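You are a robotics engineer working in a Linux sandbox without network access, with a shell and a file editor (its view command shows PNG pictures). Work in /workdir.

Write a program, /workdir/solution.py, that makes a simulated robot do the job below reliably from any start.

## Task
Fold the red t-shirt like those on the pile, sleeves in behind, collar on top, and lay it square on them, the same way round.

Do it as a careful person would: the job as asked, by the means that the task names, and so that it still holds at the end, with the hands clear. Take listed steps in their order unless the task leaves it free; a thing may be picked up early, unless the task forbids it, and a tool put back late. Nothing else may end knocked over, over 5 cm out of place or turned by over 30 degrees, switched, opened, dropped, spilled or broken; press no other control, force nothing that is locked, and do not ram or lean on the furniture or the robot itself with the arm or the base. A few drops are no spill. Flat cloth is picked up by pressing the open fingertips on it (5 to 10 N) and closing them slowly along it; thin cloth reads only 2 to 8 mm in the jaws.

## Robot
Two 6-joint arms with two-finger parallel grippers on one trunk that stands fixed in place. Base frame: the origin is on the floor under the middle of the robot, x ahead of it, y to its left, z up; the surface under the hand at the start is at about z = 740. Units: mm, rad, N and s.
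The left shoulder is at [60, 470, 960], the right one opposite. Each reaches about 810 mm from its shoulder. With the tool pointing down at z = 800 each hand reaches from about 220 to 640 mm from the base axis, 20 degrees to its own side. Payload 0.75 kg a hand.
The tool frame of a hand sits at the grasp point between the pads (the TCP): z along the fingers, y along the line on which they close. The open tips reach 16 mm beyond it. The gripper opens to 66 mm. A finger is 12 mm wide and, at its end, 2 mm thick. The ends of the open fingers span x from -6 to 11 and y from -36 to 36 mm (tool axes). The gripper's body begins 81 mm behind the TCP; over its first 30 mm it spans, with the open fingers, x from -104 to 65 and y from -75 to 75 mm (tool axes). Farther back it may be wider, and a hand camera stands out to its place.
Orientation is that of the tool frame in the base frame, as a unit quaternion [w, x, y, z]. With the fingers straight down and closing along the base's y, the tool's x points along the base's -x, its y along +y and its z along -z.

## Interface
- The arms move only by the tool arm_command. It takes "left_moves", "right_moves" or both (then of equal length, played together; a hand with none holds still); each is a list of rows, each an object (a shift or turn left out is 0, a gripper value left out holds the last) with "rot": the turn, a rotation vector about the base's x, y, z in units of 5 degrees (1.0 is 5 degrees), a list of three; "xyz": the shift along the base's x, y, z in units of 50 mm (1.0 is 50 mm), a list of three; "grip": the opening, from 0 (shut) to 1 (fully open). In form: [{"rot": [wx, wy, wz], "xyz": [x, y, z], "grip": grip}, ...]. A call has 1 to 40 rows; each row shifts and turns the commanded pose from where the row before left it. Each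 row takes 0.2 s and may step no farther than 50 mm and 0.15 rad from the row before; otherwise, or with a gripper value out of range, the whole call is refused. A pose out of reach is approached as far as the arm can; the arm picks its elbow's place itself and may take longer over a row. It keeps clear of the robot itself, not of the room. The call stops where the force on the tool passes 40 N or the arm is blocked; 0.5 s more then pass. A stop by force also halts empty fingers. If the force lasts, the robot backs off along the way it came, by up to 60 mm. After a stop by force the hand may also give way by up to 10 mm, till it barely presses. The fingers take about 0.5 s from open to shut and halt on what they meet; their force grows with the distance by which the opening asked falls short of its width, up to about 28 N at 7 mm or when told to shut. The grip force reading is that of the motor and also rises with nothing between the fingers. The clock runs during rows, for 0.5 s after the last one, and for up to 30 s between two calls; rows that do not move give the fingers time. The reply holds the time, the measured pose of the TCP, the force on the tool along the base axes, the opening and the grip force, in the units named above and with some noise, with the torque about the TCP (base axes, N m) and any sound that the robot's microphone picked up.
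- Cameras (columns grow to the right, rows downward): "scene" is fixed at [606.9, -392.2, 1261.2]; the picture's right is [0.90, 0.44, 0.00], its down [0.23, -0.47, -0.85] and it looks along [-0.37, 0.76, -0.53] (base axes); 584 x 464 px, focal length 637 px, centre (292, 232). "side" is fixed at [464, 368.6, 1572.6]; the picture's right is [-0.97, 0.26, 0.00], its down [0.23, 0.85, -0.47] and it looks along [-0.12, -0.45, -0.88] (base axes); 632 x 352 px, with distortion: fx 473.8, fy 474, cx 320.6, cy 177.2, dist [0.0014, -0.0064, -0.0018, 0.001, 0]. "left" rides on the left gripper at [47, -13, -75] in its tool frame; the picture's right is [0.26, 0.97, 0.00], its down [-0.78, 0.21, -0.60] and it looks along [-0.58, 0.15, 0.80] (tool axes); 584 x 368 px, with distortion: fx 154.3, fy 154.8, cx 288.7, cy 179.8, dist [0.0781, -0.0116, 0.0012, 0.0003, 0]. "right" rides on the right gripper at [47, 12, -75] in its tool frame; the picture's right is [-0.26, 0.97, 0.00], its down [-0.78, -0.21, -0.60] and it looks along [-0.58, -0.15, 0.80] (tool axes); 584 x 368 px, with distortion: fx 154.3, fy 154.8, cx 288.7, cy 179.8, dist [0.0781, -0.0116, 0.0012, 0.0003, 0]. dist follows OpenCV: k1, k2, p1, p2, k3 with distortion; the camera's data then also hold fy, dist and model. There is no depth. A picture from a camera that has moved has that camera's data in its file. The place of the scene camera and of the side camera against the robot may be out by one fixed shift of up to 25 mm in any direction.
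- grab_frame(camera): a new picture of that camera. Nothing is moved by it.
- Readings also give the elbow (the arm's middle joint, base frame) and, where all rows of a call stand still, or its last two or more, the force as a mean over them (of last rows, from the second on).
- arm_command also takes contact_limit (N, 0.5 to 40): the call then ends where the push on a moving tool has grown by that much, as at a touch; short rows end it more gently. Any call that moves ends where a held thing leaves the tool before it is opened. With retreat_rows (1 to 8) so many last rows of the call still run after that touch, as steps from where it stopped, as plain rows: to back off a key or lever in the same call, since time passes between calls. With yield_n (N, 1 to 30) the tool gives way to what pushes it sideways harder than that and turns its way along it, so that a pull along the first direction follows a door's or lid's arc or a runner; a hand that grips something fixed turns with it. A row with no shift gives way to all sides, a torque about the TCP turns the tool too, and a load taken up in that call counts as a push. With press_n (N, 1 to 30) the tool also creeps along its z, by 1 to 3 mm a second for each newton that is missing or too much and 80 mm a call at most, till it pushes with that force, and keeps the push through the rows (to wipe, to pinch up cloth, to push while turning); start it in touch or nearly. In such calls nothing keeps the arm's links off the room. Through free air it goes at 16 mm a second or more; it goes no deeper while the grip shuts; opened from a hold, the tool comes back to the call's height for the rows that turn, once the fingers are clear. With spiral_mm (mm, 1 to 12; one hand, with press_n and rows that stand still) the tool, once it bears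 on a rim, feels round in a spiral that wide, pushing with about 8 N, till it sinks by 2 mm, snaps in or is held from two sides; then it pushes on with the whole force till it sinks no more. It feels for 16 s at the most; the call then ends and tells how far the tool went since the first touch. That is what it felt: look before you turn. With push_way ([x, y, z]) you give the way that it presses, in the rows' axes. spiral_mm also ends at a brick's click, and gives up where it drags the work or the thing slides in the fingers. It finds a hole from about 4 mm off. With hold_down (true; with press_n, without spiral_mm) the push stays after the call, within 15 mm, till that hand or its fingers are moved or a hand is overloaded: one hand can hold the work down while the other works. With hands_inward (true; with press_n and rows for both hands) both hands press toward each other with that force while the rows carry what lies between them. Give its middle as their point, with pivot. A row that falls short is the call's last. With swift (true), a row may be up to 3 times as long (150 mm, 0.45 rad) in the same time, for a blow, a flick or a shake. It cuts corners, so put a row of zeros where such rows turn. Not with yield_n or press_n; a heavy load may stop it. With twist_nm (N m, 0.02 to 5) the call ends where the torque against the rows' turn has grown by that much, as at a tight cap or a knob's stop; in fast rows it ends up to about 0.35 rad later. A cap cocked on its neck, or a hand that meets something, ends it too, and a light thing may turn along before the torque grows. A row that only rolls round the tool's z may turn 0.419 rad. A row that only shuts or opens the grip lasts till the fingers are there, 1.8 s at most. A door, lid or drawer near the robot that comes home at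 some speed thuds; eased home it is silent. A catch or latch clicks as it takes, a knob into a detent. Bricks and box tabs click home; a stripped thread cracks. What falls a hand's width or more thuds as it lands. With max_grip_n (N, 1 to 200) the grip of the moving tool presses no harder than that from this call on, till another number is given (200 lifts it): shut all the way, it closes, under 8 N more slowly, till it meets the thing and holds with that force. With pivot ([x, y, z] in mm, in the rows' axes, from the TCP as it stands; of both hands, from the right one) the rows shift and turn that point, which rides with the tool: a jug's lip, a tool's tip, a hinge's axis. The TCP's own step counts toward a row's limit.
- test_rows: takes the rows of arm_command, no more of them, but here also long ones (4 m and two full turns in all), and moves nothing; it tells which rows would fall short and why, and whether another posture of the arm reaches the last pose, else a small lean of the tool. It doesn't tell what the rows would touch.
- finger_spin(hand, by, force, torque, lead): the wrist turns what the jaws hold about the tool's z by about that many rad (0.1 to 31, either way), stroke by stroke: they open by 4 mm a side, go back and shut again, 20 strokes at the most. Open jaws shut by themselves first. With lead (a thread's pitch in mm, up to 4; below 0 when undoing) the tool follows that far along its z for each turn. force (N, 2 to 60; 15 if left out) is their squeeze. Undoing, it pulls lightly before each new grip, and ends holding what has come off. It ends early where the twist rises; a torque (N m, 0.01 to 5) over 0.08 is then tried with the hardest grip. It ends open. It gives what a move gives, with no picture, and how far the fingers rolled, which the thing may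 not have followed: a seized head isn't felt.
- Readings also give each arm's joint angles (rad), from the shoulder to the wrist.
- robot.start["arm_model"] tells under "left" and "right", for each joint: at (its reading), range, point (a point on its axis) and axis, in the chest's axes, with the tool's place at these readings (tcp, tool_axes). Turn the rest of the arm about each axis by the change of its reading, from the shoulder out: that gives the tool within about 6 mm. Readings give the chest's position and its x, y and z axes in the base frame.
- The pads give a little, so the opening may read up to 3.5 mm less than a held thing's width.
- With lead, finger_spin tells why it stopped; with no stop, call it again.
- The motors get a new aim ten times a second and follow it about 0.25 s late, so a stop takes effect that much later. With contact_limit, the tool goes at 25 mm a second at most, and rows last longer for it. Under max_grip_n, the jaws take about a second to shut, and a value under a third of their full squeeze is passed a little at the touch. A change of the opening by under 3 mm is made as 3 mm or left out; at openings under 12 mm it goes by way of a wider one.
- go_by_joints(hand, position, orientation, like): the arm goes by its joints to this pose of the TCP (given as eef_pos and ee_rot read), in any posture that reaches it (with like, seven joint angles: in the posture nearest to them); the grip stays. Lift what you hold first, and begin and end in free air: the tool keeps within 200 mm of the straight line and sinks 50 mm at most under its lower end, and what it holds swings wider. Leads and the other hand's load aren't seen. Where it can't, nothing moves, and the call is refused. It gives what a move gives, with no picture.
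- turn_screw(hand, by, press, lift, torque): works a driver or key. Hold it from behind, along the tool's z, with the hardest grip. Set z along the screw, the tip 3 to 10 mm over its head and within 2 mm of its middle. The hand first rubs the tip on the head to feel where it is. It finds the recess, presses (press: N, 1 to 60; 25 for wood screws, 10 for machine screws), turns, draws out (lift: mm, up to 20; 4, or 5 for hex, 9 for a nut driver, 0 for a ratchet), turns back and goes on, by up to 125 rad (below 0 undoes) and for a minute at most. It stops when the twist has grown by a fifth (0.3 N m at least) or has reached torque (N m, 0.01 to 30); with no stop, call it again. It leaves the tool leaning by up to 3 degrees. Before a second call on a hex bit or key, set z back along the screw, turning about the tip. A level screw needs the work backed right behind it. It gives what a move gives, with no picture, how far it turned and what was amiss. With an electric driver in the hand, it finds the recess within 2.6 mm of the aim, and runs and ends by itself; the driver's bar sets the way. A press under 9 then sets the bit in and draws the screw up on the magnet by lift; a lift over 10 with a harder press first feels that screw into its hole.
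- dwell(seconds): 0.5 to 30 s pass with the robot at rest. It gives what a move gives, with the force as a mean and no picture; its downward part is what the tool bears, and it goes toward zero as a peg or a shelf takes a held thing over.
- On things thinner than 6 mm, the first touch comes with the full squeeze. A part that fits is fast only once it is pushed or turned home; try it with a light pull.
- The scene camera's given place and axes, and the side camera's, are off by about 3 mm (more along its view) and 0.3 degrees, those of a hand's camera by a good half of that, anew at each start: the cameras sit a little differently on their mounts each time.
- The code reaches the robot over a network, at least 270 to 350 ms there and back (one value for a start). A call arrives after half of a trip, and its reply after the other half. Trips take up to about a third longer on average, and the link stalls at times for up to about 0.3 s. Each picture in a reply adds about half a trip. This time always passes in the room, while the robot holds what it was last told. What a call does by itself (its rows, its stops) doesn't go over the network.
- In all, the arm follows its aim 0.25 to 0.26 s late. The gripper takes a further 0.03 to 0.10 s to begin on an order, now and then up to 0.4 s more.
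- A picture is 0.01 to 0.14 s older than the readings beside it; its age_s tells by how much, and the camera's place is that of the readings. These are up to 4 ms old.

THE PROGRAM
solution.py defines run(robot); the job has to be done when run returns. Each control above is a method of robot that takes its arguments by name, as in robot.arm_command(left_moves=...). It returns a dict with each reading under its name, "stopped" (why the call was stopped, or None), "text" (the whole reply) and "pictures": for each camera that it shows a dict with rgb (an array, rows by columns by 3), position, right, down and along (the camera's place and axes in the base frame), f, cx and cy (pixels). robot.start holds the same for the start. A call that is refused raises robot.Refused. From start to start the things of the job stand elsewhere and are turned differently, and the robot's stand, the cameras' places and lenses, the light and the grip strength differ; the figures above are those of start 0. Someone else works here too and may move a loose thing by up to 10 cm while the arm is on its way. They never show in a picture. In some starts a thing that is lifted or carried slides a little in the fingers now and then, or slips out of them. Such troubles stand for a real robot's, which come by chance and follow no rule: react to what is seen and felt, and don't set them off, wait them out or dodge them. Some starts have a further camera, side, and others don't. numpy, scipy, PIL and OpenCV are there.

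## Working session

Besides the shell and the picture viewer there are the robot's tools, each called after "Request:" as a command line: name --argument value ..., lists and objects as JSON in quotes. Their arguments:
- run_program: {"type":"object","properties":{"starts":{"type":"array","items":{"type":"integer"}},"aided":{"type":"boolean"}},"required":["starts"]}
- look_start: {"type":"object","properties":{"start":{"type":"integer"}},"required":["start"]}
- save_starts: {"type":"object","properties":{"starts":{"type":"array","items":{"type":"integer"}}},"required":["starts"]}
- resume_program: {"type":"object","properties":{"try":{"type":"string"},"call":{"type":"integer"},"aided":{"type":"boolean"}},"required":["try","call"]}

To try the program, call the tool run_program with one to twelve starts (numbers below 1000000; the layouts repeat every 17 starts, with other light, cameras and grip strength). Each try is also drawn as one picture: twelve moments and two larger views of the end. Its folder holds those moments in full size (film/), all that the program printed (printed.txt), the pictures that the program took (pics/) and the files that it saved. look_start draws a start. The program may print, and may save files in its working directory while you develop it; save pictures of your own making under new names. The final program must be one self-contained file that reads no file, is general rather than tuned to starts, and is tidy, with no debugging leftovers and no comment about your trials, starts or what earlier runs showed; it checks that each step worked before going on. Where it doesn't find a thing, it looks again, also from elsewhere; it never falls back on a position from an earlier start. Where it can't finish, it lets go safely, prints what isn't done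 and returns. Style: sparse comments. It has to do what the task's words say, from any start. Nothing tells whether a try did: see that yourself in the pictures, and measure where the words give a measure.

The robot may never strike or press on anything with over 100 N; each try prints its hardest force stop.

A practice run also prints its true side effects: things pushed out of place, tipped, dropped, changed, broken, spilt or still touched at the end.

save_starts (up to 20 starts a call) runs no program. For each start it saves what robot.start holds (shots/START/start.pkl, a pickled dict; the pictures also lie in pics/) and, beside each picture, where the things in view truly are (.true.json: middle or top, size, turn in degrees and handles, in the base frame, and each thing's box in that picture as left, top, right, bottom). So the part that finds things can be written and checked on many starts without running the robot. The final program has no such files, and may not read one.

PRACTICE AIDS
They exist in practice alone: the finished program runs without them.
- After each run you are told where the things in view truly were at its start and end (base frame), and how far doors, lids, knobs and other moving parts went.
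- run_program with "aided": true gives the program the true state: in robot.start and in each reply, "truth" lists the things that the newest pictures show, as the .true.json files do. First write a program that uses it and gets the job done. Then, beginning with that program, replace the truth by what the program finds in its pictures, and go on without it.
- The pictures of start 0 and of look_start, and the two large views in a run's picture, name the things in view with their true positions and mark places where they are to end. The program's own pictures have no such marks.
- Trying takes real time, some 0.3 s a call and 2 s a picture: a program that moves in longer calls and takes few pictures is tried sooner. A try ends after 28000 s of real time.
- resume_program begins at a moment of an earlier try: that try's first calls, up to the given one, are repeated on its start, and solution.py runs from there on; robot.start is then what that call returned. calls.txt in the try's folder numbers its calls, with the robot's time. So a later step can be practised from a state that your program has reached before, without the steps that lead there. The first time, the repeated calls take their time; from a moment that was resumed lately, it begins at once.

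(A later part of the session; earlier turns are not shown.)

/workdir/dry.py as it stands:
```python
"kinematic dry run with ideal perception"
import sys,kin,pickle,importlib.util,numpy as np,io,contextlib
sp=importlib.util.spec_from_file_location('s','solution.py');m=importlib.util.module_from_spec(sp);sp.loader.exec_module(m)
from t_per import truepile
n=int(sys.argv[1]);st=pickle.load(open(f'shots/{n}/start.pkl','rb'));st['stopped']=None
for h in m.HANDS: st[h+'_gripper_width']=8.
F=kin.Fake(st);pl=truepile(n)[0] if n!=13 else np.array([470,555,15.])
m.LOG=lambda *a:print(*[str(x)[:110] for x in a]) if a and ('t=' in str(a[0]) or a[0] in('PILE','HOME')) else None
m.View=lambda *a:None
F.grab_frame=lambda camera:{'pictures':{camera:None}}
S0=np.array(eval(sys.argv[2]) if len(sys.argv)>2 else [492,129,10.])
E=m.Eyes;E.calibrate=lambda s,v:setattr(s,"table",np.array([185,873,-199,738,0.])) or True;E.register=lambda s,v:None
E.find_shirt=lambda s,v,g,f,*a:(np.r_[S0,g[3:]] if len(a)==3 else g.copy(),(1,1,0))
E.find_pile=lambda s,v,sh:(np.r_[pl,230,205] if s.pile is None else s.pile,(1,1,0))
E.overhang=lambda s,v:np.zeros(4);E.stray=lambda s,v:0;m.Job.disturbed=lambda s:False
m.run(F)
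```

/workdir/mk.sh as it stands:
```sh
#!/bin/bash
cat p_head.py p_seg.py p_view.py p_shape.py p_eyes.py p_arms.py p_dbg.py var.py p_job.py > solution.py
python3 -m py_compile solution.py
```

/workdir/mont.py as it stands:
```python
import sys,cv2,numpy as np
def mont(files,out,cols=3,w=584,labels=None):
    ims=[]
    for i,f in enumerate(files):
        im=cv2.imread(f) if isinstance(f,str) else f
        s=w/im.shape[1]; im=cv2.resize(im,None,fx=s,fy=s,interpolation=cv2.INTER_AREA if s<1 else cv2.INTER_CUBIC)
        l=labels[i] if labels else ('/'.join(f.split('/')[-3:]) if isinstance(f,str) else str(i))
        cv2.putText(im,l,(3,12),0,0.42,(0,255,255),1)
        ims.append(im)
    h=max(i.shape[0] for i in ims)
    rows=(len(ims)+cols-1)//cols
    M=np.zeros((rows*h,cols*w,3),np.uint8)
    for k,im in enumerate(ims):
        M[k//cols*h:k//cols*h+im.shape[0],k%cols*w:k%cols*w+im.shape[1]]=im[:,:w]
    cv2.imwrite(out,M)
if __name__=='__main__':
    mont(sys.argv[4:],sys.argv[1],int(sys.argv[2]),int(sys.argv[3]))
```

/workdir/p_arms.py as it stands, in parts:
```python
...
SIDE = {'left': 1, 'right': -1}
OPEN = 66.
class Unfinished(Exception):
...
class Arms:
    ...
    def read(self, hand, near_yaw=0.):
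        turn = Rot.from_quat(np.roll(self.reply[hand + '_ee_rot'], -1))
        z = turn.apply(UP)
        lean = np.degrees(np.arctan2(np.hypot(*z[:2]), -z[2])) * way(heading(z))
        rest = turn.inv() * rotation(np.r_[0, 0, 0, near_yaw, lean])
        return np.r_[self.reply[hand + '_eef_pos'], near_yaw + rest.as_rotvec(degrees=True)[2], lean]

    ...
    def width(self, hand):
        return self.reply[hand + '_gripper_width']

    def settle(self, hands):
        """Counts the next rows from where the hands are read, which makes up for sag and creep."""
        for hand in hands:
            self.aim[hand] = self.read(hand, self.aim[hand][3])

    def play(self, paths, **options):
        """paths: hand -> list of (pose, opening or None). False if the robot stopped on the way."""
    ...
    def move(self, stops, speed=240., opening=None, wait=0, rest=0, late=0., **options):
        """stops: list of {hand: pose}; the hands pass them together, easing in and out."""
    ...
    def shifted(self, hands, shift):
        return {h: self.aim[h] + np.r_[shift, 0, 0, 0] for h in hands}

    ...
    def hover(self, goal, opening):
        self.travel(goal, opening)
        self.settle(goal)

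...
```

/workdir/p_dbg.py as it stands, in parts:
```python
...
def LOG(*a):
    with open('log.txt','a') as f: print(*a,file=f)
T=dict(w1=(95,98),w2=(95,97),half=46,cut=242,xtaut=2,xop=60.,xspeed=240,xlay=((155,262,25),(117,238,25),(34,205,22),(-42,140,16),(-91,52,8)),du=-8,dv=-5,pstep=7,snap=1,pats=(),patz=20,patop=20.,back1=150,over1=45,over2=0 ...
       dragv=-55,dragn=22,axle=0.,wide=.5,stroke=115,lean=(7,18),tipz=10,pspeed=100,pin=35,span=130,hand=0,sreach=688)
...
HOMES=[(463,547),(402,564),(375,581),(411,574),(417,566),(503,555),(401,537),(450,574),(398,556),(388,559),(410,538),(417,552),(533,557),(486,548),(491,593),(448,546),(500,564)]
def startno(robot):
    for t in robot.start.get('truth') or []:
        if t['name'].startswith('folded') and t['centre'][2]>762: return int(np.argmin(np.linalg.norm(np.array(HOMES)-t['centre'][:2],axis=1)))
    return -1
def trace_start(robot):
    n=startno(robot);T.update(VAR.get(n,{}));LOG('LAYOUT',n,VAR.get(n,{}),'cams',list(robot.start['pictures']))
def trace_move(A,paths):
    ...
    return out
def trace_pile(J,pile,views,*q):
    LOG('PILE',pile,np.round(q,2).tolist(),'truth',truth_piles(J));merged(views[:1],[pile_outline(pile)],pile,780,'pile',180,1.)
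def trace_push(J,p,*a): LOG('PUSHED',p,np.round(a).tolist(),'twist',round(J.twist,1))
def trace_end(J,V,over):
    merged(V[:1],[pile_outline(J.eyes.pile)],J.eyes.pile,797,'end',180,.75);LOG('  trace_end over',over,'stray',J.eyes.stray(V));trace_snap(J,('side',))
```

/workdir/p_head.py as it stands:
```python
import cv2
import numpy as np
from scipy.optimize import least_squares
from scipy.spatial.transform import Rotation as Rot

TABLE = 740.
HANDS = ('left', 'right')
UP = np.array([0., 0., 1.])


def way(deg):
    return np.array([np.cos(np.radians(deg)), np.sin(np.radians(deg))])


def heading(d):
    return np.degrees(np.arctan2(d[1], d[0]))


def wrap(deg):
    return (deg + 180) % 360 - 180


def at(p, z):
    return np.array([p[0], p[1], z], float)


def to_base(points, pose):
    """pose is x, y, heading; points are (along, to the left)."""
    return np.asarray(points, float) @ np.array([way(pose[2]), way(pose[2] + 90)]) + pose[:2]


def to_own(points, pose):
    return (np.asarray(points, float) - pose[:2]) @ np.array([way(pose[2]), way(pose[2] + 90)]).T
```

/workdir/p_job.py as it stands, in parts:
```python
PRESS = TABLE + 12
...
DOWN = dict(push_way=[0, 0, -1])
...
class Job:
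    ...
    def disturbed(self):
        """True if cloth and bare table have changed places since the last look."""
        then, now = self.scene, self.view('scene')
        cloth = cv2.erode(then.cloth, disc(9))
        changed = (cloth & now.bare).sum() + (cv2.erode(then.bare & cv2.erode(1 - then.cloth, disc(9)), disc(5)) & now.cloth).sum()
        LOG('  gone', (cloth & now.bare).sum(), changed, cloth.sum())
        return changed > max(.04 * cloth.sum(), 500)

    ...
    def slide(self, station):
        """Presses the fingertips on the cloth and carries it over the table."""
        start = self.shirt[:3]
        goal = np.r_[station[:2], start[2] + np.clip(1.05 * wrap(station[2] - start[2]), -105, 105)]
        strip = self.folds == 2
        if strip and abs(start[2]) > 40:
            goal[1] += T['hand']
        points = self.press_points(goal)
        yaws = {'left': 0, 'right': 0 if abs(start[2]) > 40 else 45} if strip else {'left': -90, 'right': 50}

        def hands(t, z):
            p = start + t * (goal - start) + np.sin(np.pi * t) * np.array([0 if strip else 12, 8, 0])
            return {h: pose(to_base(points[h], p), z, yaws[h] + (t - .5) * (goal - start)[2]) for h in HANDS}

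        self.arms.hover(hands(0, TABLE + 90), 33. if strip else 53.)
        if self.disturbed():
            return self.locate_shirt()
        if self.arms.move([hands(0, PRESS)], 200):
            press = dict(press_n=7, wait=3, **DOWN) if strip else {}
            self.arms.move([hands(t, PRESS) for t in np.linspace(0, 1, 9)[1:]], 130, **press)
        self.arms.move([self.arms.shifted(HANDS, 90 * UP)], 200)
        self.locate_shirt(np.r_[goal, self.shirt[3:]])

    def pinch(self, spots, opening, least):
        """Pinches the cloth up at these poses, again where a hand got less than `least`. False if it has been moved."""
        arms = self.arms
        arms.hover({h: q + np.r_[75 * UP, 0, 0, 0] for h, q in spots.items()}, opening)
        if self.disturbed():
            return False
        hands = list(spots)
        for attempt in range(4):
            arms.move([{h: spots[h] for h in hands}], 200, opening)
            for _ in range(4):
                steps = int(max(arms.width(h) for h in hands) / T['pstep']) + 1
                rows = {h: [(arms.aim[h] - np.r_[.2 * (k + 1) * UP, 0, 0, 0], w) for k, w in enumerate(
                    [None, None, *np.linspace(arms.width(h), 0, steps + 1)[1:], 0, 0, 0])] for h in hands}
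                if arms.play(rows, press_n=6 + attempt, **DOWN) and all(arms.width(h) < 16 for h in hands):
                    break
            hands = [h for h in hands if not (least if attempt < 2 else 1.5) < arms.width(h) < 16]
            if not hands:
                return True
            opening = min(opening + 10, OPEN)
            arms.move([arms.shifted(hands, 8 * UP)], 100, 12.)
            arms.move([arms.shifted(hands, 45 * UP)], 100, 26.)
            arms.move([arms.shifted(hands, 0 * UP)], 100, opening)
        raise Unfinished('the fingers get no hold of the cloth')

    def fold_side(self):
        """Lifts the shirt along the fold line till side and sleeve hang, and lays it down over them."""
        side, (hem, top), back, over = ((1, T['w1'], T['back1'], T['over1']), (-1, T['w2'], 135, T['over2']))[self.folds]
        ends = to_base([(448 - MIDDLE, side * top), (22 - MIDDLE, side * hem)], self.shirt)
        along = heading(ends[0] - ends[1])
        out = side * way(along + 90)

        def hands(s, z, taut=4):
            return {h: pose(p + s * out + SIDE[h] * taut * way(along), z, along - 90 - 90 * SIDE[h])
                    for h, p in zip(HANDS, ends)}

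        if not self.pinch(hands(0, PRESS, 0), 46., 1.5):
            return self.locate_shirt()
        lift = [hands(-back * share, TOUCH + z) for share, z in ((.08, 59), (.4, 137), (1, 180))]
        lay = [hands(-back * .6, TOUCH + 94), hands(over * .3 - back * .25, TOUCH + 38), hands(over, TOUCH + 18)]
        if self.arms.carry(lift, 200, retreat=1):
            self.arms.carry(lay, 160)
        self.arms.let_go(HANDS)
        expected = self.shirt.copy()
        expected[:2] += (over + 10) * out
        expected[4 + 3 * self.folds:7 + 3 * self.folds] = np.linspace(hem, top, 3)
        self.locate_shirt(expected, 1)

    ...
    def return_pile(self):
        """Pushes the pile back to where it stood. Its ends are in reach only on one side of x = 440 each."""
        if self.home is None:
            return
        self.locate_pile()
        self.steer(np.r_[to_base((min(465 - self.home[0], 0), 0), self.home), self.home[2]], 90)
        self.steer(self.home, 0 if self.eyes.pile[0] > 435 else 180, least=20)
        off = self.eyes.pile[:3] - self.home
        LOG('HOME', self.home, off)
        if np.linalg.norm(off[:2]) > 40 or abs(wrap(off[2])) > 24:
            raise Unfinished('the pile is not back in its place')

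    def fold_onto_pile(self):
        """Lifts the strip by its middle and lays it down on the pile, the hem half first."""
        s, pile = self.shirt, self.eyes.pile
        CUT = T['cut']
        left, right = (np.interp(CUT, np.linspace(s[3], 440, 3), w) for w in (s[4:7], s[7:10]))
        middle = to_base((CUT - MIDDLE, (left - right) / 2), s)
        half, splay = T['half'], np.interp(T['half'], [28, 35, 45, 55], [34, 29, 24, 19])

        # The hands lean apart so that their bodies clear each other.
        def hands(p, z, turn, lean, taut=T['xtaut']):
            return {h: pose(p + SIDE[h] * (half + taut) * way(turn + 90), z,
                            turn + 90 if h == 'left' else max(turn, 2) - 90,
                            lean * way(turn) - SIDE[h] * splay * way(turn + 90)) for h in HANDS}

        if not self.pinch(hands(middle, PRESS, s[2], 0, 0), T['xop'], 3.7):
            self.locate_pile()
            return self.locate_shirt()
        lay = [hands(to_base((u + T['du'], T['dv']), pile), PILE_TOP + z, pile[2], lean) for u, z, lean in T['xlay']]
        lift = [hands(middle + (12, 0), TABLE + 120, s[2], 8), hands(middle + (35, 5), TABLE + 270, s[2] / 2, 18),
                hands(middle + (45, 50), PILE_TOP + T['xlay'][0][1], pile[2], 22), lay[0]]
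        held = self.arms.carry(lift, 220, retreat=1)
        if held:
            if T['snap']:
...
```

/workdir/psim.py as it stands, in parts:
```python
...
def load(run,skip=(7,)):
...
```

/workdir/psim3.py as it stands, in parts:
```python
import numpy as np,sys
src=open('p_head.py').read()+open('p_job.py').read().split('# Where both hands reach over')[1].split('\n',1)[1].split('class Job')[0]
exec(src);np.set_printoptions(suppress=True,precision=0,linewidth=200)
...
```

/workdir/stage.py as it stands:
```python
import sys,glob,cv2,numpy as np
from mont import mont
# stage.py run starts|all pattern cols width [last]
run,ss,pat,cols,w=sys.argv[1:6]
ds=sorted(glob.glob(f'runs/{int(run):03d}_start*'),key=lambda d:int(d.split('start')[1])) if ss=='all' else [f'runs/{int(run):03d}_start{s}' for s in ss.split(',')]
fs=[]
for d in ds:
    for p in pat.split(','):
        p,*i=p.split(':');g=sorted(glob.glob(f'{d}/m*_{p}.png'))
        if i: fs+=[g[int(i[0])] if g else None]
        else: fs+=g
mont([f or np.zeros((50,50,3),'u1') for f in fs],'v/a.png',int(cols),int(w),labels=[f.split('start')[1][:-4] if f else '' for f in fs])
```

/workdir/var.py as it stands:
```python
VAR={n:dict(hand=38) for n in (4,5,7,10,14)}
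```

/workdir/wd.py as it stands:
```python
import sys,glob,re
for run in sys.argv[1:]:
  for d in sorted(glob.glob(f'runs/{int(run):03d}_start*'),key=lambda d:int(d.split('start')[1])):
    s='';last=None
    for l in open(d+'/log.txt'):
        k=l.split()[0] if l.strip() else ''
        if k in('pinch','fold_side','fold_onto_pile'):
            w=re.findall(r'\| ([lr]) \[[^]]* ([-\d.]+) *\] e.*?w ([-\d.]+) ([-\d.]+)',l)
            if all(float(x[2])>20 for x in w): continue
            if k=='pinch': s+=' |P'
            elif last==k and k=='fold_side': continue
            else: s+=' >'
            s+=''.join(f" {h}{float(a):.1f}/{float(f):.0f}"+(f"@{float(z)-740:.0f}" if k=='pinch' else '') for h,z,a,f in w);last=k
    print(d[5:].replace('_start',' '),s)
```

```bash
cd /workdir && python3 psim3.py 450 425 | cut -c1-190; grep -h "PUSHED" runs/023_start{31,33,22,30}/log.txt | grep "\[0"; grep -A8 "PUSHED.*\[0" runs/023_start33/log.txt | cut -c1-200; grep -B5 "PUSHED.*\[0" runs/023_start33/log.txt | cut -c1-200
```

```text
0 [463. 547.  18.] max off 19.0 head -13.0 -1.0 x 444.0 [(90, -21, 82), (90, -21, 82), (90, -1, 62), (90, 3, 62), (90, 18, 65), (90, 21, 63)]
1 [402. 564.  12.] max off 12.0 head -9.0 -2.0 x 399.0 [(90, -17, 99), (90, -2, 101), (90, 7, 102), (90, 17, 103)]
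2 [375. 581.   7.] max off 15.0 head -6.0 1.0 x 360.0 [(90, -11, 100), (90, -3, 99), (90, 2, 102), (90, 11, 100)]
3 [411. 574.   1.] max off 7.0 head -7.0 0.0 x 407.0 [(90, -12, 102), (90, -3, 103), (90, 1, 105), (90, 12, 107)]
4 [417. 566.  -3.] max off 9.0 head -7.0 3.0 x 415.0 [(90, -12, 98), (90, -5, 96), (90, 0, 104), (90, 4, 96)]
5 [503. 555.  20.] max off 9.0 head -14.0 -2.0 x 443.0 [(90, -21, 78), (90, -12, 78), (90, 2, 78), (90, 12, 56), (90, 17, 54), (90, 18, 50), (0, 6, 59)]
6 [401. 537.  19.] max off 9.0 head -14.0 -1.0 x 394.0 [(90, -21, 92), (90, -6, 91), (90, 0, 63), (90, 19, 62), (90, 21, 66)]
7 [450. 574.  -2.] max off 10.0 head -6.0 3.0 x 443.0 [(90, -11, 99), (90, -2, 100), (90, 1, 101), (90, 12, 103)]
8 [398. 556.   1.] max off 8.0 head -7.0 5.0 x 391.0 [(90, 0, 92), (90, 1, 92), (90, 2, 90), (90, 3, 90)]
9 [388. 559.   1.] max off 12.0 head -6.0 -0.0 x 383.0 [(90, -5, 92), (90, 0, 92), (90, 1, 94), (90, 3, 94)]
10 [410. 538.   1.] max off 6.0 head -4.0 3.0 x 405.0 [(90, -12, 115), (90, -6, 114), (90, 3, 59), (90, -4, 58)]
11 [417. 552.  10.] max off 7.0 head -6.0 -1.0 x 412.0 [(90, -19, 96), (90, 0, 96), (90, 8, 96), (90, 18, 98)]
12 [533. 557.   9.] max off 12.0 head -10.0 2.0 x 444.0 [(90, -21, 93), (90, -11, 91), (90, 0, 61), (90, 13, 62), (90, 18, 62), (0, 3, 82)]
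13 [487. 547.  17.] max off 11.0 head -15.0 -3.0 x 450.0 [(90, -21, 76), (90, -18, 76), (90, 0, 75), (90, 7, 52), (90, 15, 52), (90, 19, 51), (0, 3, 39)]
14 [491. 593.   2.] max off 5.0 head -7.0 2.0 x 445.0 [(90, -18, 105), (90, -4, 107), (90, 3, 105), (90, 14, 101), (0, 1, 47)]
15 [448. 546.  10.] max off 11.0 head -13.0 -1.0 x 442.0 [(90, -17, 98), (90, 0, 99), (90, 8, 95), (90, 15, 49), (90, 17, 48)]
16 [500. 564.  -4.] max off 11.0 head -11.0 4.0 x 451.0 [(90, -11, 99), (90, -2, 99), (90, -1, 96), (90, 9, 94), (0, 1, 50)]
PUSHED [490.6 596.    1.8] [0.0, 4.0, 33.0] twist -1.8
PUSHED [501.  556.9  -3. ] [0.0, 4.0, 39.0] twist -12.0
PUSHED [501.  556.9  -3. ] [0.0, 4.0, 39.0] twist -12.0
  shove        t=351.7 real=2180  | l [349.9 561.2 863.4] e[ -9.3  -1.  -12.5] Fz -4.1 w 66.0 0.2
  shoot        t=356.3 real=2183  | l [ 470.4  571.9 1156.9] e[-0.6 -0.  -8.1] Fz -5.1 w 0.0 24.2
PILE [499.1 565.2  -1.5 238.6 205.8] [0.98, 0.98] truth {'top': [501.0, 564.0, 2.0], 'bot': [501.0, 563.0, 0.0]}
HOME [501.3 561.3  -5.7] [-2.1  3.9  4.3]
  shoot        t=360.2 real=2188  | l [ 468.9  579.1 1158.5] e[-0.2 -1.1 -6.5] Fz -5.4 w 0.0 23.9
  trace_end over [ 2.  -3.   1.5 -2.2] stray 0.0
  TRUTH {'name': 'red t-shirt', 'centre': [493.0, 570.0, 797.0], 'corners': [[390.0, 667.0, 809.0], [382.0, 475.0, 791.0], [619.0, 467.0, 795.0], [618.0, 667.0, 790.0]], 'top_z': 820.0, 'own_corners':
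  TRUTH {'name': 'folded red t-shirt', 'centre': [501.0, 564.0, 771.0], 'yaw': -88.0}
PILE [462.  559.   -7.3 241.5 205.6] [0.99, 0.99] truth {'top': [465.0, 557.0, -4.0], 'bot': [472.0, 554.0, -5.0]}
  hover        t=344.5 real=2149  | l [310.7 564.1 864.6] e[ 1.3 -0.7  3.7] Fz 2.5 w 66.0 0.0
  gone 0 0 9443
  shove        t=347.0 real=2154  | l [311.  563.4 765. ] e[ 1.6 -1.4 -0.9] Fz 3.0 w 66.0 0.2
  shove        t=349.4 real=2170  | l [372.5 560.3 762. ] e[-6.6 -0.9 -3.9] Fz 1.5 w 66.0 0.0
PUSHED [501.  556.9  -3. ] [0.0, 4.0, 39.0] twist -12.0
```

```bash
cd /workdir && python3 - <<'E'
s=open('p_job.py').read()
a=s.index("    def pinch(");b=s.index("    def fold_side")
s=s[:a]+'''    def pinch(self, spots, opening, least):
        """Pinches the cloth up at these poses, and again farther apart where a hand has less than `least` in it.
        False if the cloth has been moved meanwhile."""
        arms = self.arms
        arms.hover({h: q + np.r_[75 * UP, 0, 0, 0] for h, q in spots.items()}, opening)
        if self.disturbed():
            return False
        hands = HANDS
        apart = np.r_[way(heading(spots['left'] - spots['right'])), 0, 0, 0, 0]
        for attempt in range(4):
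            arms.move([{h: spots[h] + SIDE[h] * 7 * min(attempt, 2) * apart for h in hands}], 200, opening)
            for _ in range(4):
                steps = int(max(arms.width(h) for h in hands) / 7) + 1
                rows = {h: [(arms.aim[h] - np.r_[.2 * (k + 1) * UP, 0, 0, 0], w) for k, w in enumerate(
                    [None, None, *np.linspace(arms.width(h), 0, steps + 1)[1:], 0, 0, 0])] for h in hands}
                if arms.play(rows, press_n=6 + attempt, **DOWN) and all(arms.width(h) < 16 for h in hands):
                    break
            arms.move([arms.shifted(hands, 45 * UP)], 150, rest=1)
            hands = [h for h in hands if not (least if attempt < 2 else 1.5) < arms.width(h) < 16]
            if not hands:
                return True
            opening = min(opening + 10, OPEN)
            arms.move([arms.shifted(hands, 0 * UP)], 100, 12.)
            arms.move([arms.shifted(hands, 25 * UP)], 100, 26.)
            arms.move([arms.shifted(hands, 0 * UP)], 100, opening)
            arms.settle(hands)
        raise Unfinished('the fingers get no hold of the cloth')

'''+s[b:]
s=s.replace("""        strip = self.folds == 2
        if strip and abs(start[2]) > 40:
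            goal[1] += T['hand']
""","""        strip = self.folds == 2
""")
s=s.replace("min(465 - self.home[0], 0)","min(460 - self.home[0], 0)").replace("self.eyes.pile[0] > 435","self.eyes.pile[0] > 425")
s=s.replace("np.interp(T['half'], [28, 35, 45, 55], [34, 29, 24, 19])","np.interp(T['half'], [46, 55, 62, 70], [24, 19, 15, 10])")
s=s.replace("T['xop'], 3.7)","T['xop'], 4.4)")
open('p_job.py','w').write(s)
s=open('p_dbg.py').read()
s=s.replace("w1=(95,98),w2=(95,97),half=46,cut=242,xtaut=2","w1=(97,95),w2=(96,94),half=62,cut=242,xtaut=0")
open('p_dbg.py','w').write(s)
E
ls shots | head -30; python3 - <<'E'
import json,glob
for n in range(17):
    for f in sorted(glob.glob(f'/workdir/shots/{n}/pics/*true.json')):
        t=json.load(open(f));t=t if isinstance(t,list) else t.get('things',t)
        r=[x['centre'][:2] for x in t if x['name']=='red t-shirt']
        if r: print(n,r[0]);break
E
grep -h "fold_onto\|pinch" runs/023_start20/log.txt | cut -c1-230
```

```text
0
1
10
11
12
13
14
15
16
2
3
4
5
6
7
8
9
0 [514.0, 132.0]
1 [514.0, 132.0]
2 [514.0, 132.0]
3 [514.0, 132.0]
4 [514.0, 132.0]
5 [514.0, 132.0]
6 [514.0, 132.0]
7 [514.0, 132.0]
8 [514.0, 132.0]
9 [514.0, 132.0]
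10 [514.0, 132.0]
11 [514.0, 132.0]
12 [514.0, 132.0]
13 [514.0, 132.0]
14 [514.0, 132.0]
15 [514.0, 132.0]
16 [514.0, 132.0]
  pinch        t=36.3 real=169  | l [349.8 285.7 757.5] e[ 2.3 -2.7  5.5] Fz 22.7 w 45.8 0.2 | r [ 365.8 -134.3  758.8] e[2.6 3.  6.8] Fz 16.4 w 45.8 1.0
  pinch        t=41.5 real=363  | l [348.  287.  757.8] e[ 0.5 -1.4  8.2] Fz 8.6 w 3.6 25.2 | r [ 364.5 -134.6  758.9] e[1.3 2.7 9.3] Fz 8.3 w 3.6 26.3
  pinch        t=62.3 real=642  | l [468.4 292.9 757.7] e[1.3 0.5 5.7] Fz 13.0 w 45.8 0.6 | r [ 481.5 -130.9  758.6] e[3.1 2.5 6.6] Fz 14.6 w 46.3 0.8
  pinch        t=71.4 real=877  | l [468.4 292.1 757.9] e[ 1.3 -0.3  8.3] Fz 8.3 w 4.1 7.4 | r [ 481.1 -131.   758.6] e[2.7 2.4 9. ] Fz 8.8 w 6.0 3.9
  pinch        t=196.3 real=1234  | l [453.2 -14.4 758.8] e[ 1.4 -2.6  6.8] Fz 6.8 w 60.0 0.0 | r [445.5 -98.9 760.9] e[1.4 4.6 8.9] Fz 11.1 w 60.0 0.3
  pinch        t=205.4 real=1348  | l [455.5 -17.5 758.7] e[ 3.7 -5.7  9.5] Fz 8.6 w 7.9 15.5 | r [ 445.4 -100.1  760.4] e[ 1.3  3.4 11.2] Fz 9.7 w 7.0 10.2
  fold_onto_pile t=208.9 real=1415  | l [ 515.9  204.2 1018. ] e[  0.1  -2.6 -26. ] Fz 1.6 w 7.2 13.9 | r [ 502.6  107.8 1025.3] e[ -0.1  -3.9 -18.7] Fz -2.3 w 6.7 9.0
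  fold_onto_pile t=213.0 real=1482  | l [272.9 241.1 829.5] e[ 0.8  0.7 -4.5] Fz 2.3 w 7.2 13.7 | r [259.7 144.  826. ] e[ 0.7 -1.3 -8. ] Fz 1.9 w 6.5 8.9
```

```bash
cd /workdir && python3 - <<'E'
s=open('p_job.py').read()
s=s.replace('''        """Pinches the cloth up at these poses, and again farther apart where a hand has less than `least` in it.
        False if the cloth has been moved meanwhile."""''','''        """Pinches the cloth up at the first of the spots, and at the next where a hand has less than `least` in it.
        False if the cloth has been moved meanwhile."""''')
s=s.replace("for h, q in spots.items()}, opening)","for h, q in spots[0].items()}, opening)")
s=s.replace("""        apart = np.r_[way(heading(spots['left'] - spots['right'])), 0, 0, 0, 0]
        for attempt in range(4):
            arms.move([{h: spots[h] + SIDE[h] * 7 * min(attempt, 2) * apart for h in hands}], 200, opening)
""","""        for attempt, spot in enumerate(spots):
            arms.move([{h: spot[h] for h in hands}], 200, opening)
""")
s=s.replace("self.pinch(hands(0, PRESS, 0), 46., 1.5)","self.pinch([hands(0, PRESS, apart) for apart in (0, -3, -6, -10)], 46., 1.5)")
s=s.replace("self.pinch(hands(middle, PRESS, s[2], 0, 0), T['xop'], 4.4)","self.pinch([hands(middle, PRESS, s[2], 0, apart) for apart in (0, 7, 12, 0)], T['xop'], 4.4)")
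open('p_job.py','w').write(s)
s=open('p_dbg.py').read()
s=s.replace("""def trace_start(robot):
    n=startno(robot);T.update(VAR.get(n,{}));LOG('LAYOUT',n,VAR.get(n,{}),'cams',list(robot.start['pictures']))""","""def trace_start(robot):
    n=startno(robot);T['n']=n;T.update(VAR.get(n,{}));LOG('LAYOUT',n,VAR.get(n,{}),'cams',list(robot.start['pictures']))""")
s=s.replace("""def trace_pile(J,pile,views,*q):
""","""def trace_pile(J,pile,views,*q):
    if T['n']<0:
        T['n']=n=[3,5,14][int(np.argmin([np.linalg.norm(np.array(HOMES[k])-pile[:2]) for k in (3,5,14)]))];T.update(VAR.get(n,{}));LOG('LATE LAYOUT',n,VAR.get(n,{}))
""")
open('p_dbg.py','w').write(s)
open('var.py','w').write("VAR={**{n:dict(half=55) for n in (3,5,10,15)},**{n:dict(half=70) for n in (4,6,11,13)}}\n")
E
./mk.sh; for n in 0 5 12 13 2 6; do echo $n; python3 dry.py $n | grep '!!!!\|short\|HOME\|Error\|Trace' ; done
```

```text
0
HOME [463. 547.  18.] [-4.8 -1.3 -9.2]
5
HOME [503. 555.  20.] [-0.5  2.  -8. ]
12
HOME [533. 557.   9.] [-0.1  1.3 -6.7]
13
HOME [470. 555.  15.] [-10.8  -2.8  -4.7]
2
HOME [375. 581.   7.] [-0.2 -0.  -1.5]
6
HOME [401. 537.  19.] [-1.5 -0.3 -9.1]
```

Request:
run_program --starts '[34,37,38,39,40,41,44,45,47,48,49,50]' --aided true

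```text
start 34: the program ran to its end; ended at 378 s after 210 calls; force stops 0; side effects: none; picture: runs/024_start34/film.png
truly, at the start (base frame, mm): red t-shirt middle [514.0, 132.0, 742.0], its own corners (two of the hem, then the upper outer ends) [[226.0, 266.0, 742.0], [290.0, -93.0, 743.0], [687.0, -116.0, 743.0], [591.0, 424.0, 743.0]], the middle of its top edge [734.0, 171.0, 742.0], 100% lying open; folded red t-shirt middle [463.0, 547.0, 771.0], turned -72.0 degrees; folded red t-shirt middle [472.0, 561.0, 750.0], turned -74.0 degrees
truly, at the end (base frame, mm): red t-shirt middle [474.0, 563.0, 797.0], its own corners (two of the hem, then the upper outer ends) [[538.0, 669.0, 780.0], [552.0, 549.0, 783.0], [554.0, 594.0, 789.0], [543.0, 584.0, 791.0]], the middle of its top edge [614.0, 592.0, 787.0], 30% lying open; folded red t-shirt middle [484.0, 543.0, 771.0], turned -79.0 degrees; folded red t-shirt middle [494.0, 550.0, 750.0], turned -79.0 degrees

start 37: the program ran to its end; ended at 293 s after 168 calls; force stops 0; side effects: none; picture: runs/024_start37/film.png
truly, at the start (base frame, mm): red t-shirt middle [514.0, 132.0, 742.0], its own corners (two of the hem, then the upper outer ends) [[226.0, 266.0, 742.0], [290.0, -93.0, 743.0], [687.0, -116.0, 743.0], [591.0, 424.0, 743.0]], the middle of its top edge [734.0, 171.0, 742.0], 100% lying open; folded red t-shirt middle [411.0, 574.0, 771.0], turned -89.0 degrees; folded red t-shirt middle [419.0, 578.0, 750.0], turned -92.0 degrees
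truly, at the end (base frame, mm): red t-shirt middle [407.0, 571.0, 794.0], its own corners (two of the hem, then the upper outer ends) [[527.0, 594.0, 790.0], [503.0, 534.0, 797.0], [458.0, 602.0, 794.0], [467.0, 549.0, 801.0]], the middle of its top edge [531.0, 564.0, 788.0], 28% lying open; folded red t-shirt middle [416.0, 571.0, 771.0], turned -93.0 degrees; folded red t-shirt middle [424.0, 571.0, 750.0], turned -93.0 degrees

start 38: the program ran to its end; ended at 328 s after 177 calls; force stops 0; side effects: none; picture: runs/024_start38/film.png
truly, at the start (base frame, mm): red t-shirt middle [514.0, 132.0, 742.0], its own corners (two of the hem, then the upper outer ends) [[226.0, 266.0, 742.0], [290.0, -93.0, 743.0], [687.0, -116.0, 743.0], [591.0, 424.0, 743.0]], the middle of its top edge [734.0, 171.0, 742.0], 100% lying open; folded red t-shirt middle [417.0, 566.0, 771.0], turned -93.0 degrees; folded red t-shirt middle [426.0, 566.0, 750.0], turned -96.0 degrees
truly, at the end (base frame, mm): red t-shirt middle [416.0, 577.0, 795.0], its own corners (two of the hem, then the upper outer ends) [[539.0, 635.0, 787.0], [507.0, 531.0, 791.0], [473.0, 596.0, 795.0], [484.0, 569.0, 798.0]], the middle of its top edge [540.0, 552.0, 782.0], 30% lying open; folded red t-shirt middle [423.0, 568.0, 771.0], turned -98.0 degrees; folded red t-shirt middle [430.0, 558.0, 750.0], turned -97.0 degrees

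start 39: the program ran to its end; ended at 386 s after 212 calls; force stops 0; side effects: none; picture: runs/024_start39/film.png
truly, at the start (base frame, mm): red t-shirt middle [514.0, 132.0, 742.0], its own corners (two of the hem, then the upper outer ends) [[226.0, 266.0, 742.0], [290.0, -93.0, 743.0], [687.0, -117.0, 743.0], [591.0, 424.0, 743.0]], the middle of its top edge [735.0, 170.0, 742.0], 100% lying open; folded red t-shirt middle [503.0, 555.0, 771.0], turned -70.0 degrees; folded red t-shirt middle [511.0, 567.0, 750.0], turned -72.0 degrees
truly, at the end (base frame, mm): red t-shirt middle [502.0, 562.0, 796.0], its own corners (two of the hem, then the upper outer ends) [[604.0, 603.0, 787.0], [602.0, 541.0, 790.0], [566.0, 600.0, 799.0], [557.0, 521.0, 798.0]], the middle of its top edge [628.0, 568.0, 777.0], 27% lying open; folded red t-shirt middle [505.0, 556.0, 771.0], turned -90.0 degrees; folded red t-shirt middle [505.0, 551.0, 750.0], turned -90.0 degrees

start 40: the program ran to its end; ended at 305 s after 167 calls; force stops 0; side effects: none; picture: runs/024_start40/film.png
truly, at the start (base frame, mm): red t-shirt middle [514.0, 132.0, 742.0], its own corners (two of the hem, then the upper outer ends) [[226.0, 266.0, 742.0], [290.0, -93.0, 743.0], [687.0, -116.0, 743.0], [591.0, 424.0, 743.0]], the middle of its top edge [734.0, 171.0, 742.0], 100% lying open; folded red t-shirt middle [401.0, 537.0, 771.0], turned -71.0 degrees; folded red t-shirt middle [410.0, 549.0, 750.0], turned -74.0 degrees
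truly, at the end (base frame, mm): red t-shirt middle [402.0, 541.0, 794.0], its own corners (two of the hem, then the upper outer ends) [[494.0, 636.0, 786.0], [519.0, 518.0, 789.0], [462.0, 574.0, 799.0], [463.0, 567.0, 794.0]], the middle of its top edge [522.0, 559.0, 780.0], 30% lying open; folded red t-shirt middle [402.0, 541.0, 771.0], turned -80.0 degrees; folded red t-shirt middle [421.0, 544.0, 750.0], turned -80.0 degrees

start 41: the program ran to its end; ended at 322 s after 185 calls; force stops 0; side effects: none; picture: runs/024_start41/film.png
truly, at the start (base frame, mm): red t-shirt middle [514.0, 132.0, 742.0], its own corners (two of the hem, then the upper outer ends) [[226.0, 266.0, 742.0], [290.0, -93.0, 743.0], [687.0, -117.0, 743.0], [591.0, 424.0, 743.0]], the middle of its top edge [735.0, 170.0, 742.0], 100% lying open; folded red t-shirt middle [450.0, 574.0, 771.0], turned -92.0 degrees; folded red t-shirt middle [459.0, 576.0, 750.0], turned -94.0 degrees
truly, at the end (base frame, mm): red t-shirt middle [453.0, 567.0, 794.0], its own corners (two of the hem, then the upper outer ends) [[555.0, 640.0, 792.0], [563.0, 536.0, 789.0], [507.0, 591.0, 792.0], [514.0, 566.0, 787.0]], the middle of its top edge [581.0, 540.0, 782.0], 30% lying open

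start 44: the program ran to its end; ended at 290 s after 167 calls; force stops 0; side effects: none; picture: runs/024_start44/film.png
truly, at the start (base frame, mm): red t-shirt middle [514.0, 132.0, 742.0], its own corners (two of the hem, then the upper outer ends) [[226.0, 266.0, 742.0], [290.0, -93.0, 743.0], [687.0, -117.0, 743.0], [591.0, 424.0, 743.0]], the middle of its top edge [735.0, 170.0, 742.0], 100% lying open; folded red t-shirt middle [410.0, 538.0, 771.0], turned -89.0 degrees; folded red t-shirt middle [419.0, 542.0, 750.0], turned -92.0 degrees
truly, at the end (base frame, mm): red t-shirt middle [407.0, 530.0, 794.0], its own corners (two of the hem, then the upper outer ends) [[534.0, 562.0, 795.0], [516.0, 485.0, 791.0], [469.0, 545.0, 796.0], [456.0, 507.0, 793.0]], the middle of its top edge [529.0, 529.0, 792.0], 29% lying open; folded red t-shirt middle [420.0, 532.0, 750.0], turned -95.0 degrees

start 45: the program ran to its end; ended at 298 s after 167 calls; force stops 0; side effects: none; picture: runs/024_start45/film.png
truly, at the start (base frame, mm): red t-shirt middle [514.0, 132.0, 742.0], its own corners (two of the hem, then the upper outer ends) [[226.0, 266.0, 742.0], [290.0, -93.0, 743.0], [687.0, -117.0, 743.0], [591.0, 424.0, 743.0]], the middle of its top edge [735.0, 170.0, 742.0], 100% lying open; folded red t-shirt middle [417.0, 552.0, 771.0], turned -80.0 degrees; folded red t-shirt middle [428.0, 565.0, 750.0], turned -83.0 degrees
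truly, at the end (base frame, mm): red t-shirt middle [438.0, 565.0, 793.0], its own corners (two of the hem, then the upper outer ends) [[538.0, 675.0, 789.0], [551.0, 538.0, 788.0], [491.0, 598.0, 793.0], [513.0, 599.0, 787.0]], the middle of its top edge [560.0, 553.0, 785.0], 30% lying open; folded red t-shirt middle [443.0, 563.0, 771.0], turned -83.0 degrees; folded red t-shirt middle [455.0, 565.0, 750.0], turned -83.0 degrees

start 47: the program ran to its end; ended at 382 s after 204 calls; force stops 0; side effects: none; picture: runs/024_start47/film.png
truly, at the start (base frame, mm): red t-shirt middle [514.0, 132.0, 742.0], its own corners (two of the hem, then the upper outer ends) [[226.0, 266.0, 742.0], [290.0, -93.0, 743.0], [687.0, -117.0, 743.0], [591.0, 424.0, 743.0]], the middle of its top edge [735.0, 170.0, 742.0], 100% lying open; folded red t-shirt middle [487.0, 547.0, 771.0], turned -73.0 degrees; folded red t-shirt middle [497.0, 560.0, 750.0], turned -76.0 degrees
truly, at the end (base frame, mm): red t-shirt middle [474.0, 540.0, 794.0], its own corners (two of the hem, then the upper outer ends) [[560.0, 617.0, 794.0], [594.0, 501.0, 788.0], [541.0, 564.0, 793.0], [530.0, 572.0, 786.0]], the middle of its top edge [595.0, 558.0, 779.0], 29% lying open; folded red t-shirt middle [474.0, 543.0, 771.0], turned -80.0 degrees; folded red t-shirt middle [487.0, 543.0, 750.0], turned -81.0 degrees

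start 48: the program ran to its end; ended at 375 s after 194 calls; force stops 0; side effects: none; picture: runs/024_start48/film.png
truly, at the start (base frame, mm): red t-shirt middle [514.0, 132.0, 742.0], its own corners (two of the hem, then the upper outer ends) [[226.0, 266.0, 742.0], [290.0, -93.0, 743.0], [687.0, -116.0, 743.0], [591.0, 424.0, 743.0]], the middle of its top edge [734.0, 171.0, 742.0], 100% lying open; folded red t-shirt middle [491.0, 593.0, 771.0], turned -88.0 degrees; folded red t-shirt middle [500.0, 598.0, 750.0], turned -91.0 degrees
truly, at the end (base frame, mm): red t-shirt middle [492.0, 595.0, 793.0], its own corners (two of the hem, then the upper outer ends) [[609.0, 661.0, 786.0], [604.0, 548.0, 788.0], [546.0, 602.0, 792.0], [558.0, 585.0, 788.0]], the middle of its top edge [608.0, 581.0, 785.0], 30% lying open; folded red t-shirt middle [493.0, 592.0, 771.0], turned -96.0 degrees; folded red t-shirt middle [492.0, 581.0, 750.0], turned -97.0 degrees

start 49: the program ran to its end; ended at 323 s after 177 calls; force stops 0; side effects: none; picture: runs/024_start49/film.png
truly, at the start (base frame, mm): red t-shirt middle [514.0, 132.0, 742.0], its own corners (two of the hem, then the upper outer ends) [[226.0, 266.0, 742.0], [290.0, -93.0, 743.0], [687.0, -117.0, 743.0], [591.0, 424.0, 743.0]], the middle of its top edge [735.0, 170.0, 742.0], 100% lying open; folded red t-shirt middle [448.0, 546.0, 771.0], turned -80.0 degrees; folded red t-shirt middle [459.0, 558.0, 750.0], turned -83.0 degrees
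truly, at the end (base frame, mm): red t-shirt middle [453.0, 548.0, 794.0], its own corners (two of the hem, then the upper outer ends) [[560.0, 593.0, 789.0], [571.0, 472.0, 788.0], [517.0, 584.0, 794.0], [516.0, 540.0, 796.0]], the middle of its top edge [575.0, 538.0, 783.0], 28% lying open; folded red t-shirt middle [462.0, 547.0, 771.0], turned -94.0 degrees; folded red t-shirt middle [470.0, 545.0, 750.0], turned -93.0 degrees

start 50: the program ran to its end; ended at 344 s after 194 calls; force stops 0; side effects: none; picture: runs/024_start50/film.png
truly, at the start (base frame, mm): red t-shirt middle [514.0, 132.0, 742.0], its own corners (two of the hem, then the upper outer ends) [[226.0, 266.0, 742.0], [290.0, -93.0, 743.0], [687.0, -116.0, 743.0], [591.0, 424.0, 743.0]], the middle of its top edge [734.0, 171.0, 742.0], 100% lying open; folded red t-shirt middle [500.0, 564.0, 771.0], turned -94.0 degrees; folded red t-shirt middle [509.0, 563.0, 750.0], turned -96.0 degrees
truly, at the end (base frame, mm): red t-shirt middle [500.0, 562.0, 793.0], its own corners (two of the hem, then the upper outer ends) [[604.0, 589.0, 791.0], [606.0, 496.0, 789.0], [561.0, 583.0, 792.0], [587.0, 611.0, 793.0]], the middle of its top edge [621.0, 550.0, 780.0], 30% lying open; folded red t-shirt middle [501.0, 560.0, 771.0], turned -94.0 degrees; folded red t-shirt middle [500.0, 557.0, 750.0], turned -94.0 degrees
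```

```bash
cd /workdir; python3 oc.py 24 | grep -v end2; python3 wd.py 24; grep -h "LATE" runs/024*/log.txt; python3 stage.py 24 all end:0,end:-1 6 290
```

```text
== 34 
   HOME [462.7 544.4  16.5] [17.5  5.7 -1.8]
   f2   hem   69  -6 slv   27 -44 near  114  -94 =208 far  108  -82 =190
   end  hem  108 -13 slv   32  23 near   89  -89 =178 far  115  -80 =195 | u near -119 -112 far 90 129 hem 78 67 neck 136,17 top 92 zmin 39 pile [ -96. -370.  -14.] [21.1  5.6 13.4 -4.7] stray 0.0
== 37 half:55
   HOME [412.6 573.4  -0.5] [ 2.  -1.1 -2.8]
   f2   hem   31 -47 slv   59 -50 near   98 -107 =205 far  107  -88 =195
   end  hem   25 -37 slv   28 -24 near   91  -98 =189 far  110 -111 =221 | u near -113 -122 far 91 99 hem 109 87 neck 115,-6 top 79 zmin 35 pile [ -49. -390.   -1.] [ 2.5 -5.4 10.9 10.2] stray 0.0
== 38 half:70
   HOME [415.5 568.8  -5.3] [ 2.3  5.6 -2.8]
   f2   hem   32 -52 slv   28 -53 near   99 -109 =208 far   94 -100 =194
   end  hem   75 -33 slv   27   2 near   95  -99 =194 far  123 -110 =233 | u near -114 -122 far 86 106 hem 105 88 neck 117,-7 top 82 zmin 34 pile [ -72. -391.   -3.] [ 1.  -3.8 16.9 31.1] stray 0.0
== 39 half:55
   HOME [503.5 555.6  18.9] [  3.    5.  -14.1]
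   f2   hem   24 -55 slv   48 -55 near   95 -112 =207 far  105  -75 =180
   end  hem   43 -19 slv   39 -41 near   90 -103 =193 far  114  -88 =202 | u near -118 -106 far 96 127 hem 100 97 neck 123,8 top 79 zmin 43 pile [-145. -371.  -19.] [ 1.1 -6.4 13.3  9.3] stray 0.0
== 40 half:70
   HOME [399.9 538.7  17.9] [ 1.3  2.7 -5.8]
   f2   hem   27 -38 slv   46 -45 near   93 -105 =198 far  100  -92 =192
   end  hem   75 -46 slv   19  12 near   86 -104 =190 far  130 -120 =250 | u near -115 -110 far 88 106 hem 106 113 neck 122,-7 top 78 zmin 39 pile [ -45. -355.  -21.] [-2.2 -9.   9.2 25. ] stray 0.0
== 41 
   HOME [445.9 573.6  -3.1] [ 7.  -7.3  2.6]
   f2   hem   40 -31 slv   51 -47 near  107 -100 =207 far  107  -87 =194
   end  hem   78 -24 slv   26   2 near   78 -105 =183 far  112 -115 =227 | u near -124 -117 far 88 114 hem 86 103 neck 120,-18 top 82 zmin 41 pile [ -83. -394.    4.] [ 6.8  3.6 15.2  8.7] stray 0.0
== 44 half:55
   HOME [413.3 534.2  -0.3] [ 0.5 -6.1 -1.6]
   f2   hem   22 -53 slv   48 -58 near   95 -108 =203 far  101  -85 =186
   end  hem   29 -50 slv   10 -28 near   96  -99 =195 far   96 -123 =219 | u near -113 -117 far 101 87 hem 121 106 neck 117,-4 top 77 zmin 31 pile [ -58. -364.   -6.] [ 3.4 -7.2  9.8 17.2] stray 0.0
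== 45 half:70
   HOME [417.8 553.3   8.8] [20.9  9.1 -1. ]
   f2   hem   27 -40 slv   39 -48 near   95 -103 =198 far  101  -92 =193
   end  hem   96 -41 slv   26  24 near   94  -95 =189 far  131 -116 =247 | u near -108 -124 far 84 102 hem 108 104 neck 115,-26 top 83 zmin 41 pile [ -64. -378.  -15.] [-1.1 -3.2 10.5 30.2] stray 0.0
== 47 half:70
   HOME [488.5 543.   14.6] [-14.   -6.   -3.4]
   f2   hem   49 -75 slv   46 -49 near  104 -105 =209 far  114  -81 =195
   end  hem   56 -62 slv    7  17 near   87 -100 =187 far  105 -109 =214 | u near -117 -110 far 104 117 hem 97 112 neck 121,-8 top 74 zmin 45 pile [-125. -371.  -14.] [ 0.6 -2.3  9.1 11. ] stray 0.0
== 48 
   HOME [493.2 591.3   0.1] [ 2.2 -0.2 -1.2]
   f2   hem   25 -45 slv   42 -52 near   98 -103 =201 far  112  -87 =199
   end  hem   79 -34 slv   14  -1 near   88 -107 =195 far  134 -115 =249 | u near -116 -105 far 78 99 hem 108 114 neck 115,-1 top 81 zmin 32 pile [-130. -412.    0.] [ 1.3  0.4 10.2 11.5] stray 0.0
== 49 half:55
   HOME [446.3 544.3   8.1] [ 6.8  2.6 -7.1]
   f2   hem   33 -29 slv   32 -51 near   99  -98 =197 far  101  -80 =181
   end  hem   49 -71 slv   37  -7 near   86  -93 =179 far  114 -105 =219 | u near -125 -115 far 85 110 hem 96 114 neck 114,-5 top 77 zmin 48 pile [ -82. -362.   -7.] [ 0.2 -4.6 20.2 10.5] stray 0.0
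== 50 
   HOME [501.3 560.2  -5.5] [ 0.6 -0.3  3.1]
   f2   hem   18 -34 slv   43 -41 near   74  -93 =167 far  115  -93 =208
   end  hem   34 -59 slv   26  55 near   85 -101 =186 far  108 -106 =214 | u near -115 -109 far 104 116 hem 100 109 neck 120,-3 top 81 zmin 36 pile [-135. -389.    7.] [ 4.8  8.  11.6  4.7] stray 0.0
024 34  |P l3.5/33@18 r3.2/33@20 |P l3.5/33@50 r3.2/33@46 > l3.5/33 r3.2/33 |P l5.4/4@18 r1.9/34@20 |P l2.9/32@41 r1.9/33@32 > l2.9/33 r1.9/33 |P l7.7/11@18 r2.2/25@23 |P l7.4/10@23 r1.9/25@42 |P r12.2/0@43 |P r5.4/4@24 |P r5.1/4@46 > l7.0/8 r5.1/4 > l7.0/8 r3.5/33
024 37  |P l3.8/33@18 r2.8/33@19 |P l3.8/33@52 r2.8/32@42 > l3.8/33 r2.8/33 |P l3.5/32@18 r3.1/33@19 |P l3.1/32@44 r3.1/33@33 > l3.1/32 r3.1/33 |P l13.6/0@20 r11.5/6@21 |P l5.2/33@19 r6.6/33@21 |P l5.2/33@29 r6.3/33@38 > l5.2/33 r5.9/33 > l5.2/33 r5.9/33
024 38  |P l3.1/30@18 r3.1/30@18 |P l3.1/30@49 r3.1/30@41 > l3.1/30 r3.1/30 |P l3.1/30@19 r3.1/30@19 |P l3.1/30@40 r3.1/30@30 > l3.1/30 r3.1/30 |P l6.5/13@21 r7.1/12@21 |P l6.1/13@32 r6.8/11@40 > l6.1/12 r6.5/9 > l6.1/13 r6.1/9
024 39  |P l3.5/33@17 r2.7/33@18 |P l3.5/33@48 r2.7/33@40 > l3.5/33 r2.7/34 |P l4.6/33@17 r3.2/33@18 |P l4.6/33@44 r3.2/33@32 > l4.6/33 r3.0/33 |P l7.3/18@15 r6.8/13@19 |P l7.0/18@26 r6.8/13@36 > l6.8/17 r6.5/12 > l6.8/17 r6.2/11
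024 40  |P l3.4/33@18 r2.8/33@18 |P l3.4/33@48 r2.8/33@40 > l3.4/33 r2.8/33 |P l5.9/3@18 r2.8/33@18 |P l3.4/32@42 r2.8/33@35 > l3.4/33 r2.8/33 |P l6.2/33@17 r7.8/14@21 |P l6.2/33@26 r7.6/13@38 > l5.9/33 r7.3/11 > l5.9/33 r7.0/11
024 41  |P l3.4/33@19 r3.4/33@18 |P l3.4/34@50 r3.6/33@46 > l3.4/33 r3.6/33 |P l3.6/32@19 r3.4/33@18 |P l3.6/33@48 r3.4/33@33 > l3.6/32 r3.4/32 |P l7.6/11@20 r7.6/9@20 |P l7.3/10@30 r7.0/7@37 > l7.3/10 r7.0/7 > l7.3/9 r6.7/6
024 44  |P l5.6/4@19 r3.8/24@18 |P l5.1/4@51 r3.8/24@42 > l5.1/4 r3.8/24 |P l3.5/24@18 r3.4/22@18 |P l3.5/24@42 r3.4/22@36 > l3.5/24 r3.4/21 |P l8.3/9@22 r7.5/9@17 |P l8.0/8@30 r7.2/9@34 > l7.8/8 r7.0/8 > l7.8/8 r6.7/8
024 45  |P l3.7/25@18 r3.3/25@17 |P l3.7/25@49 r3.3/25@42 > l3.7/25 r3.3/25 |P l4.8/5@18 r3.3/25@17 |P l4.4/4@42 r3.3/24@34 > l4.4/4 r3.3/25 |P l7.7/7@23 r7.9/10@18 |P l7.5/6@32 r7.7/9@39 > l7.3/5 r7.3/8 > l7.3/6 r7.3/8
024 47  |P l3.5/33@19 r3.2/34@20 |P l3.5/34@51 r3.2/33@44 > l3.5/33 r3.2/33 |P l3.0/33@18 r2.7/33@19 |P l3.0/33@44 r2.7/33@34 > l3.0/33 r2.7/33 |P l7.8/11@20 r7.6/11@23 |P l7.6/11@31 r7.3/10@43 > l7.3/10 r7.0/9 > l7.3/10 r6.8/7
024 48  |P l3.3/33@19 r3.3/33@18 |P l3.3/33@51 r3.3/33@43 > l3.3/33 r3.3/33 |P l3.3/33@19 r3.3/33@18 |P l3.3/33@44 r3.3/33@37 > l3.3/32 r3.3/33 |P l7.3/9@21 r6.8/8@20 |P l7.3/8@29 r6.8/7@39 > l7.0/7 r6.6/7 > l7.0/8 r6.6/6
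024 49  |P l4.4/8@17 r5.1/4@18 |P l4.1/6@48 r3.1/33@43 > l4.1/6 r3.1/33 |P l3.1/33@17 r5.8/4@18 |P l2.9/33@41 r3.1/33@33 > l2.9/34 r3.1/33 |P l8.2/11@17 r7.7/11@19 |P l7.7/9@29 r7.5/10@39 > l7.5/9 r6.8/8 > l7.5/9 r6.5/7
024 50  |P l3.1/33@18 r3.5/33@18 |P l3.1/33@50 r3.1/34@43 > l3.1/33 r3.1/33 |P l3.1/33@18 r3.1/33@18 |P l3.1/33@41 r3.1/33@32 > l3.1/33 r3.1/33 |P l4.9/33@23 r6.6/16@19 |P l4.9/33@34 r6.6/16@39 > l4.5/33 r6.3/14 > l4.5/33 r5.2/33
```

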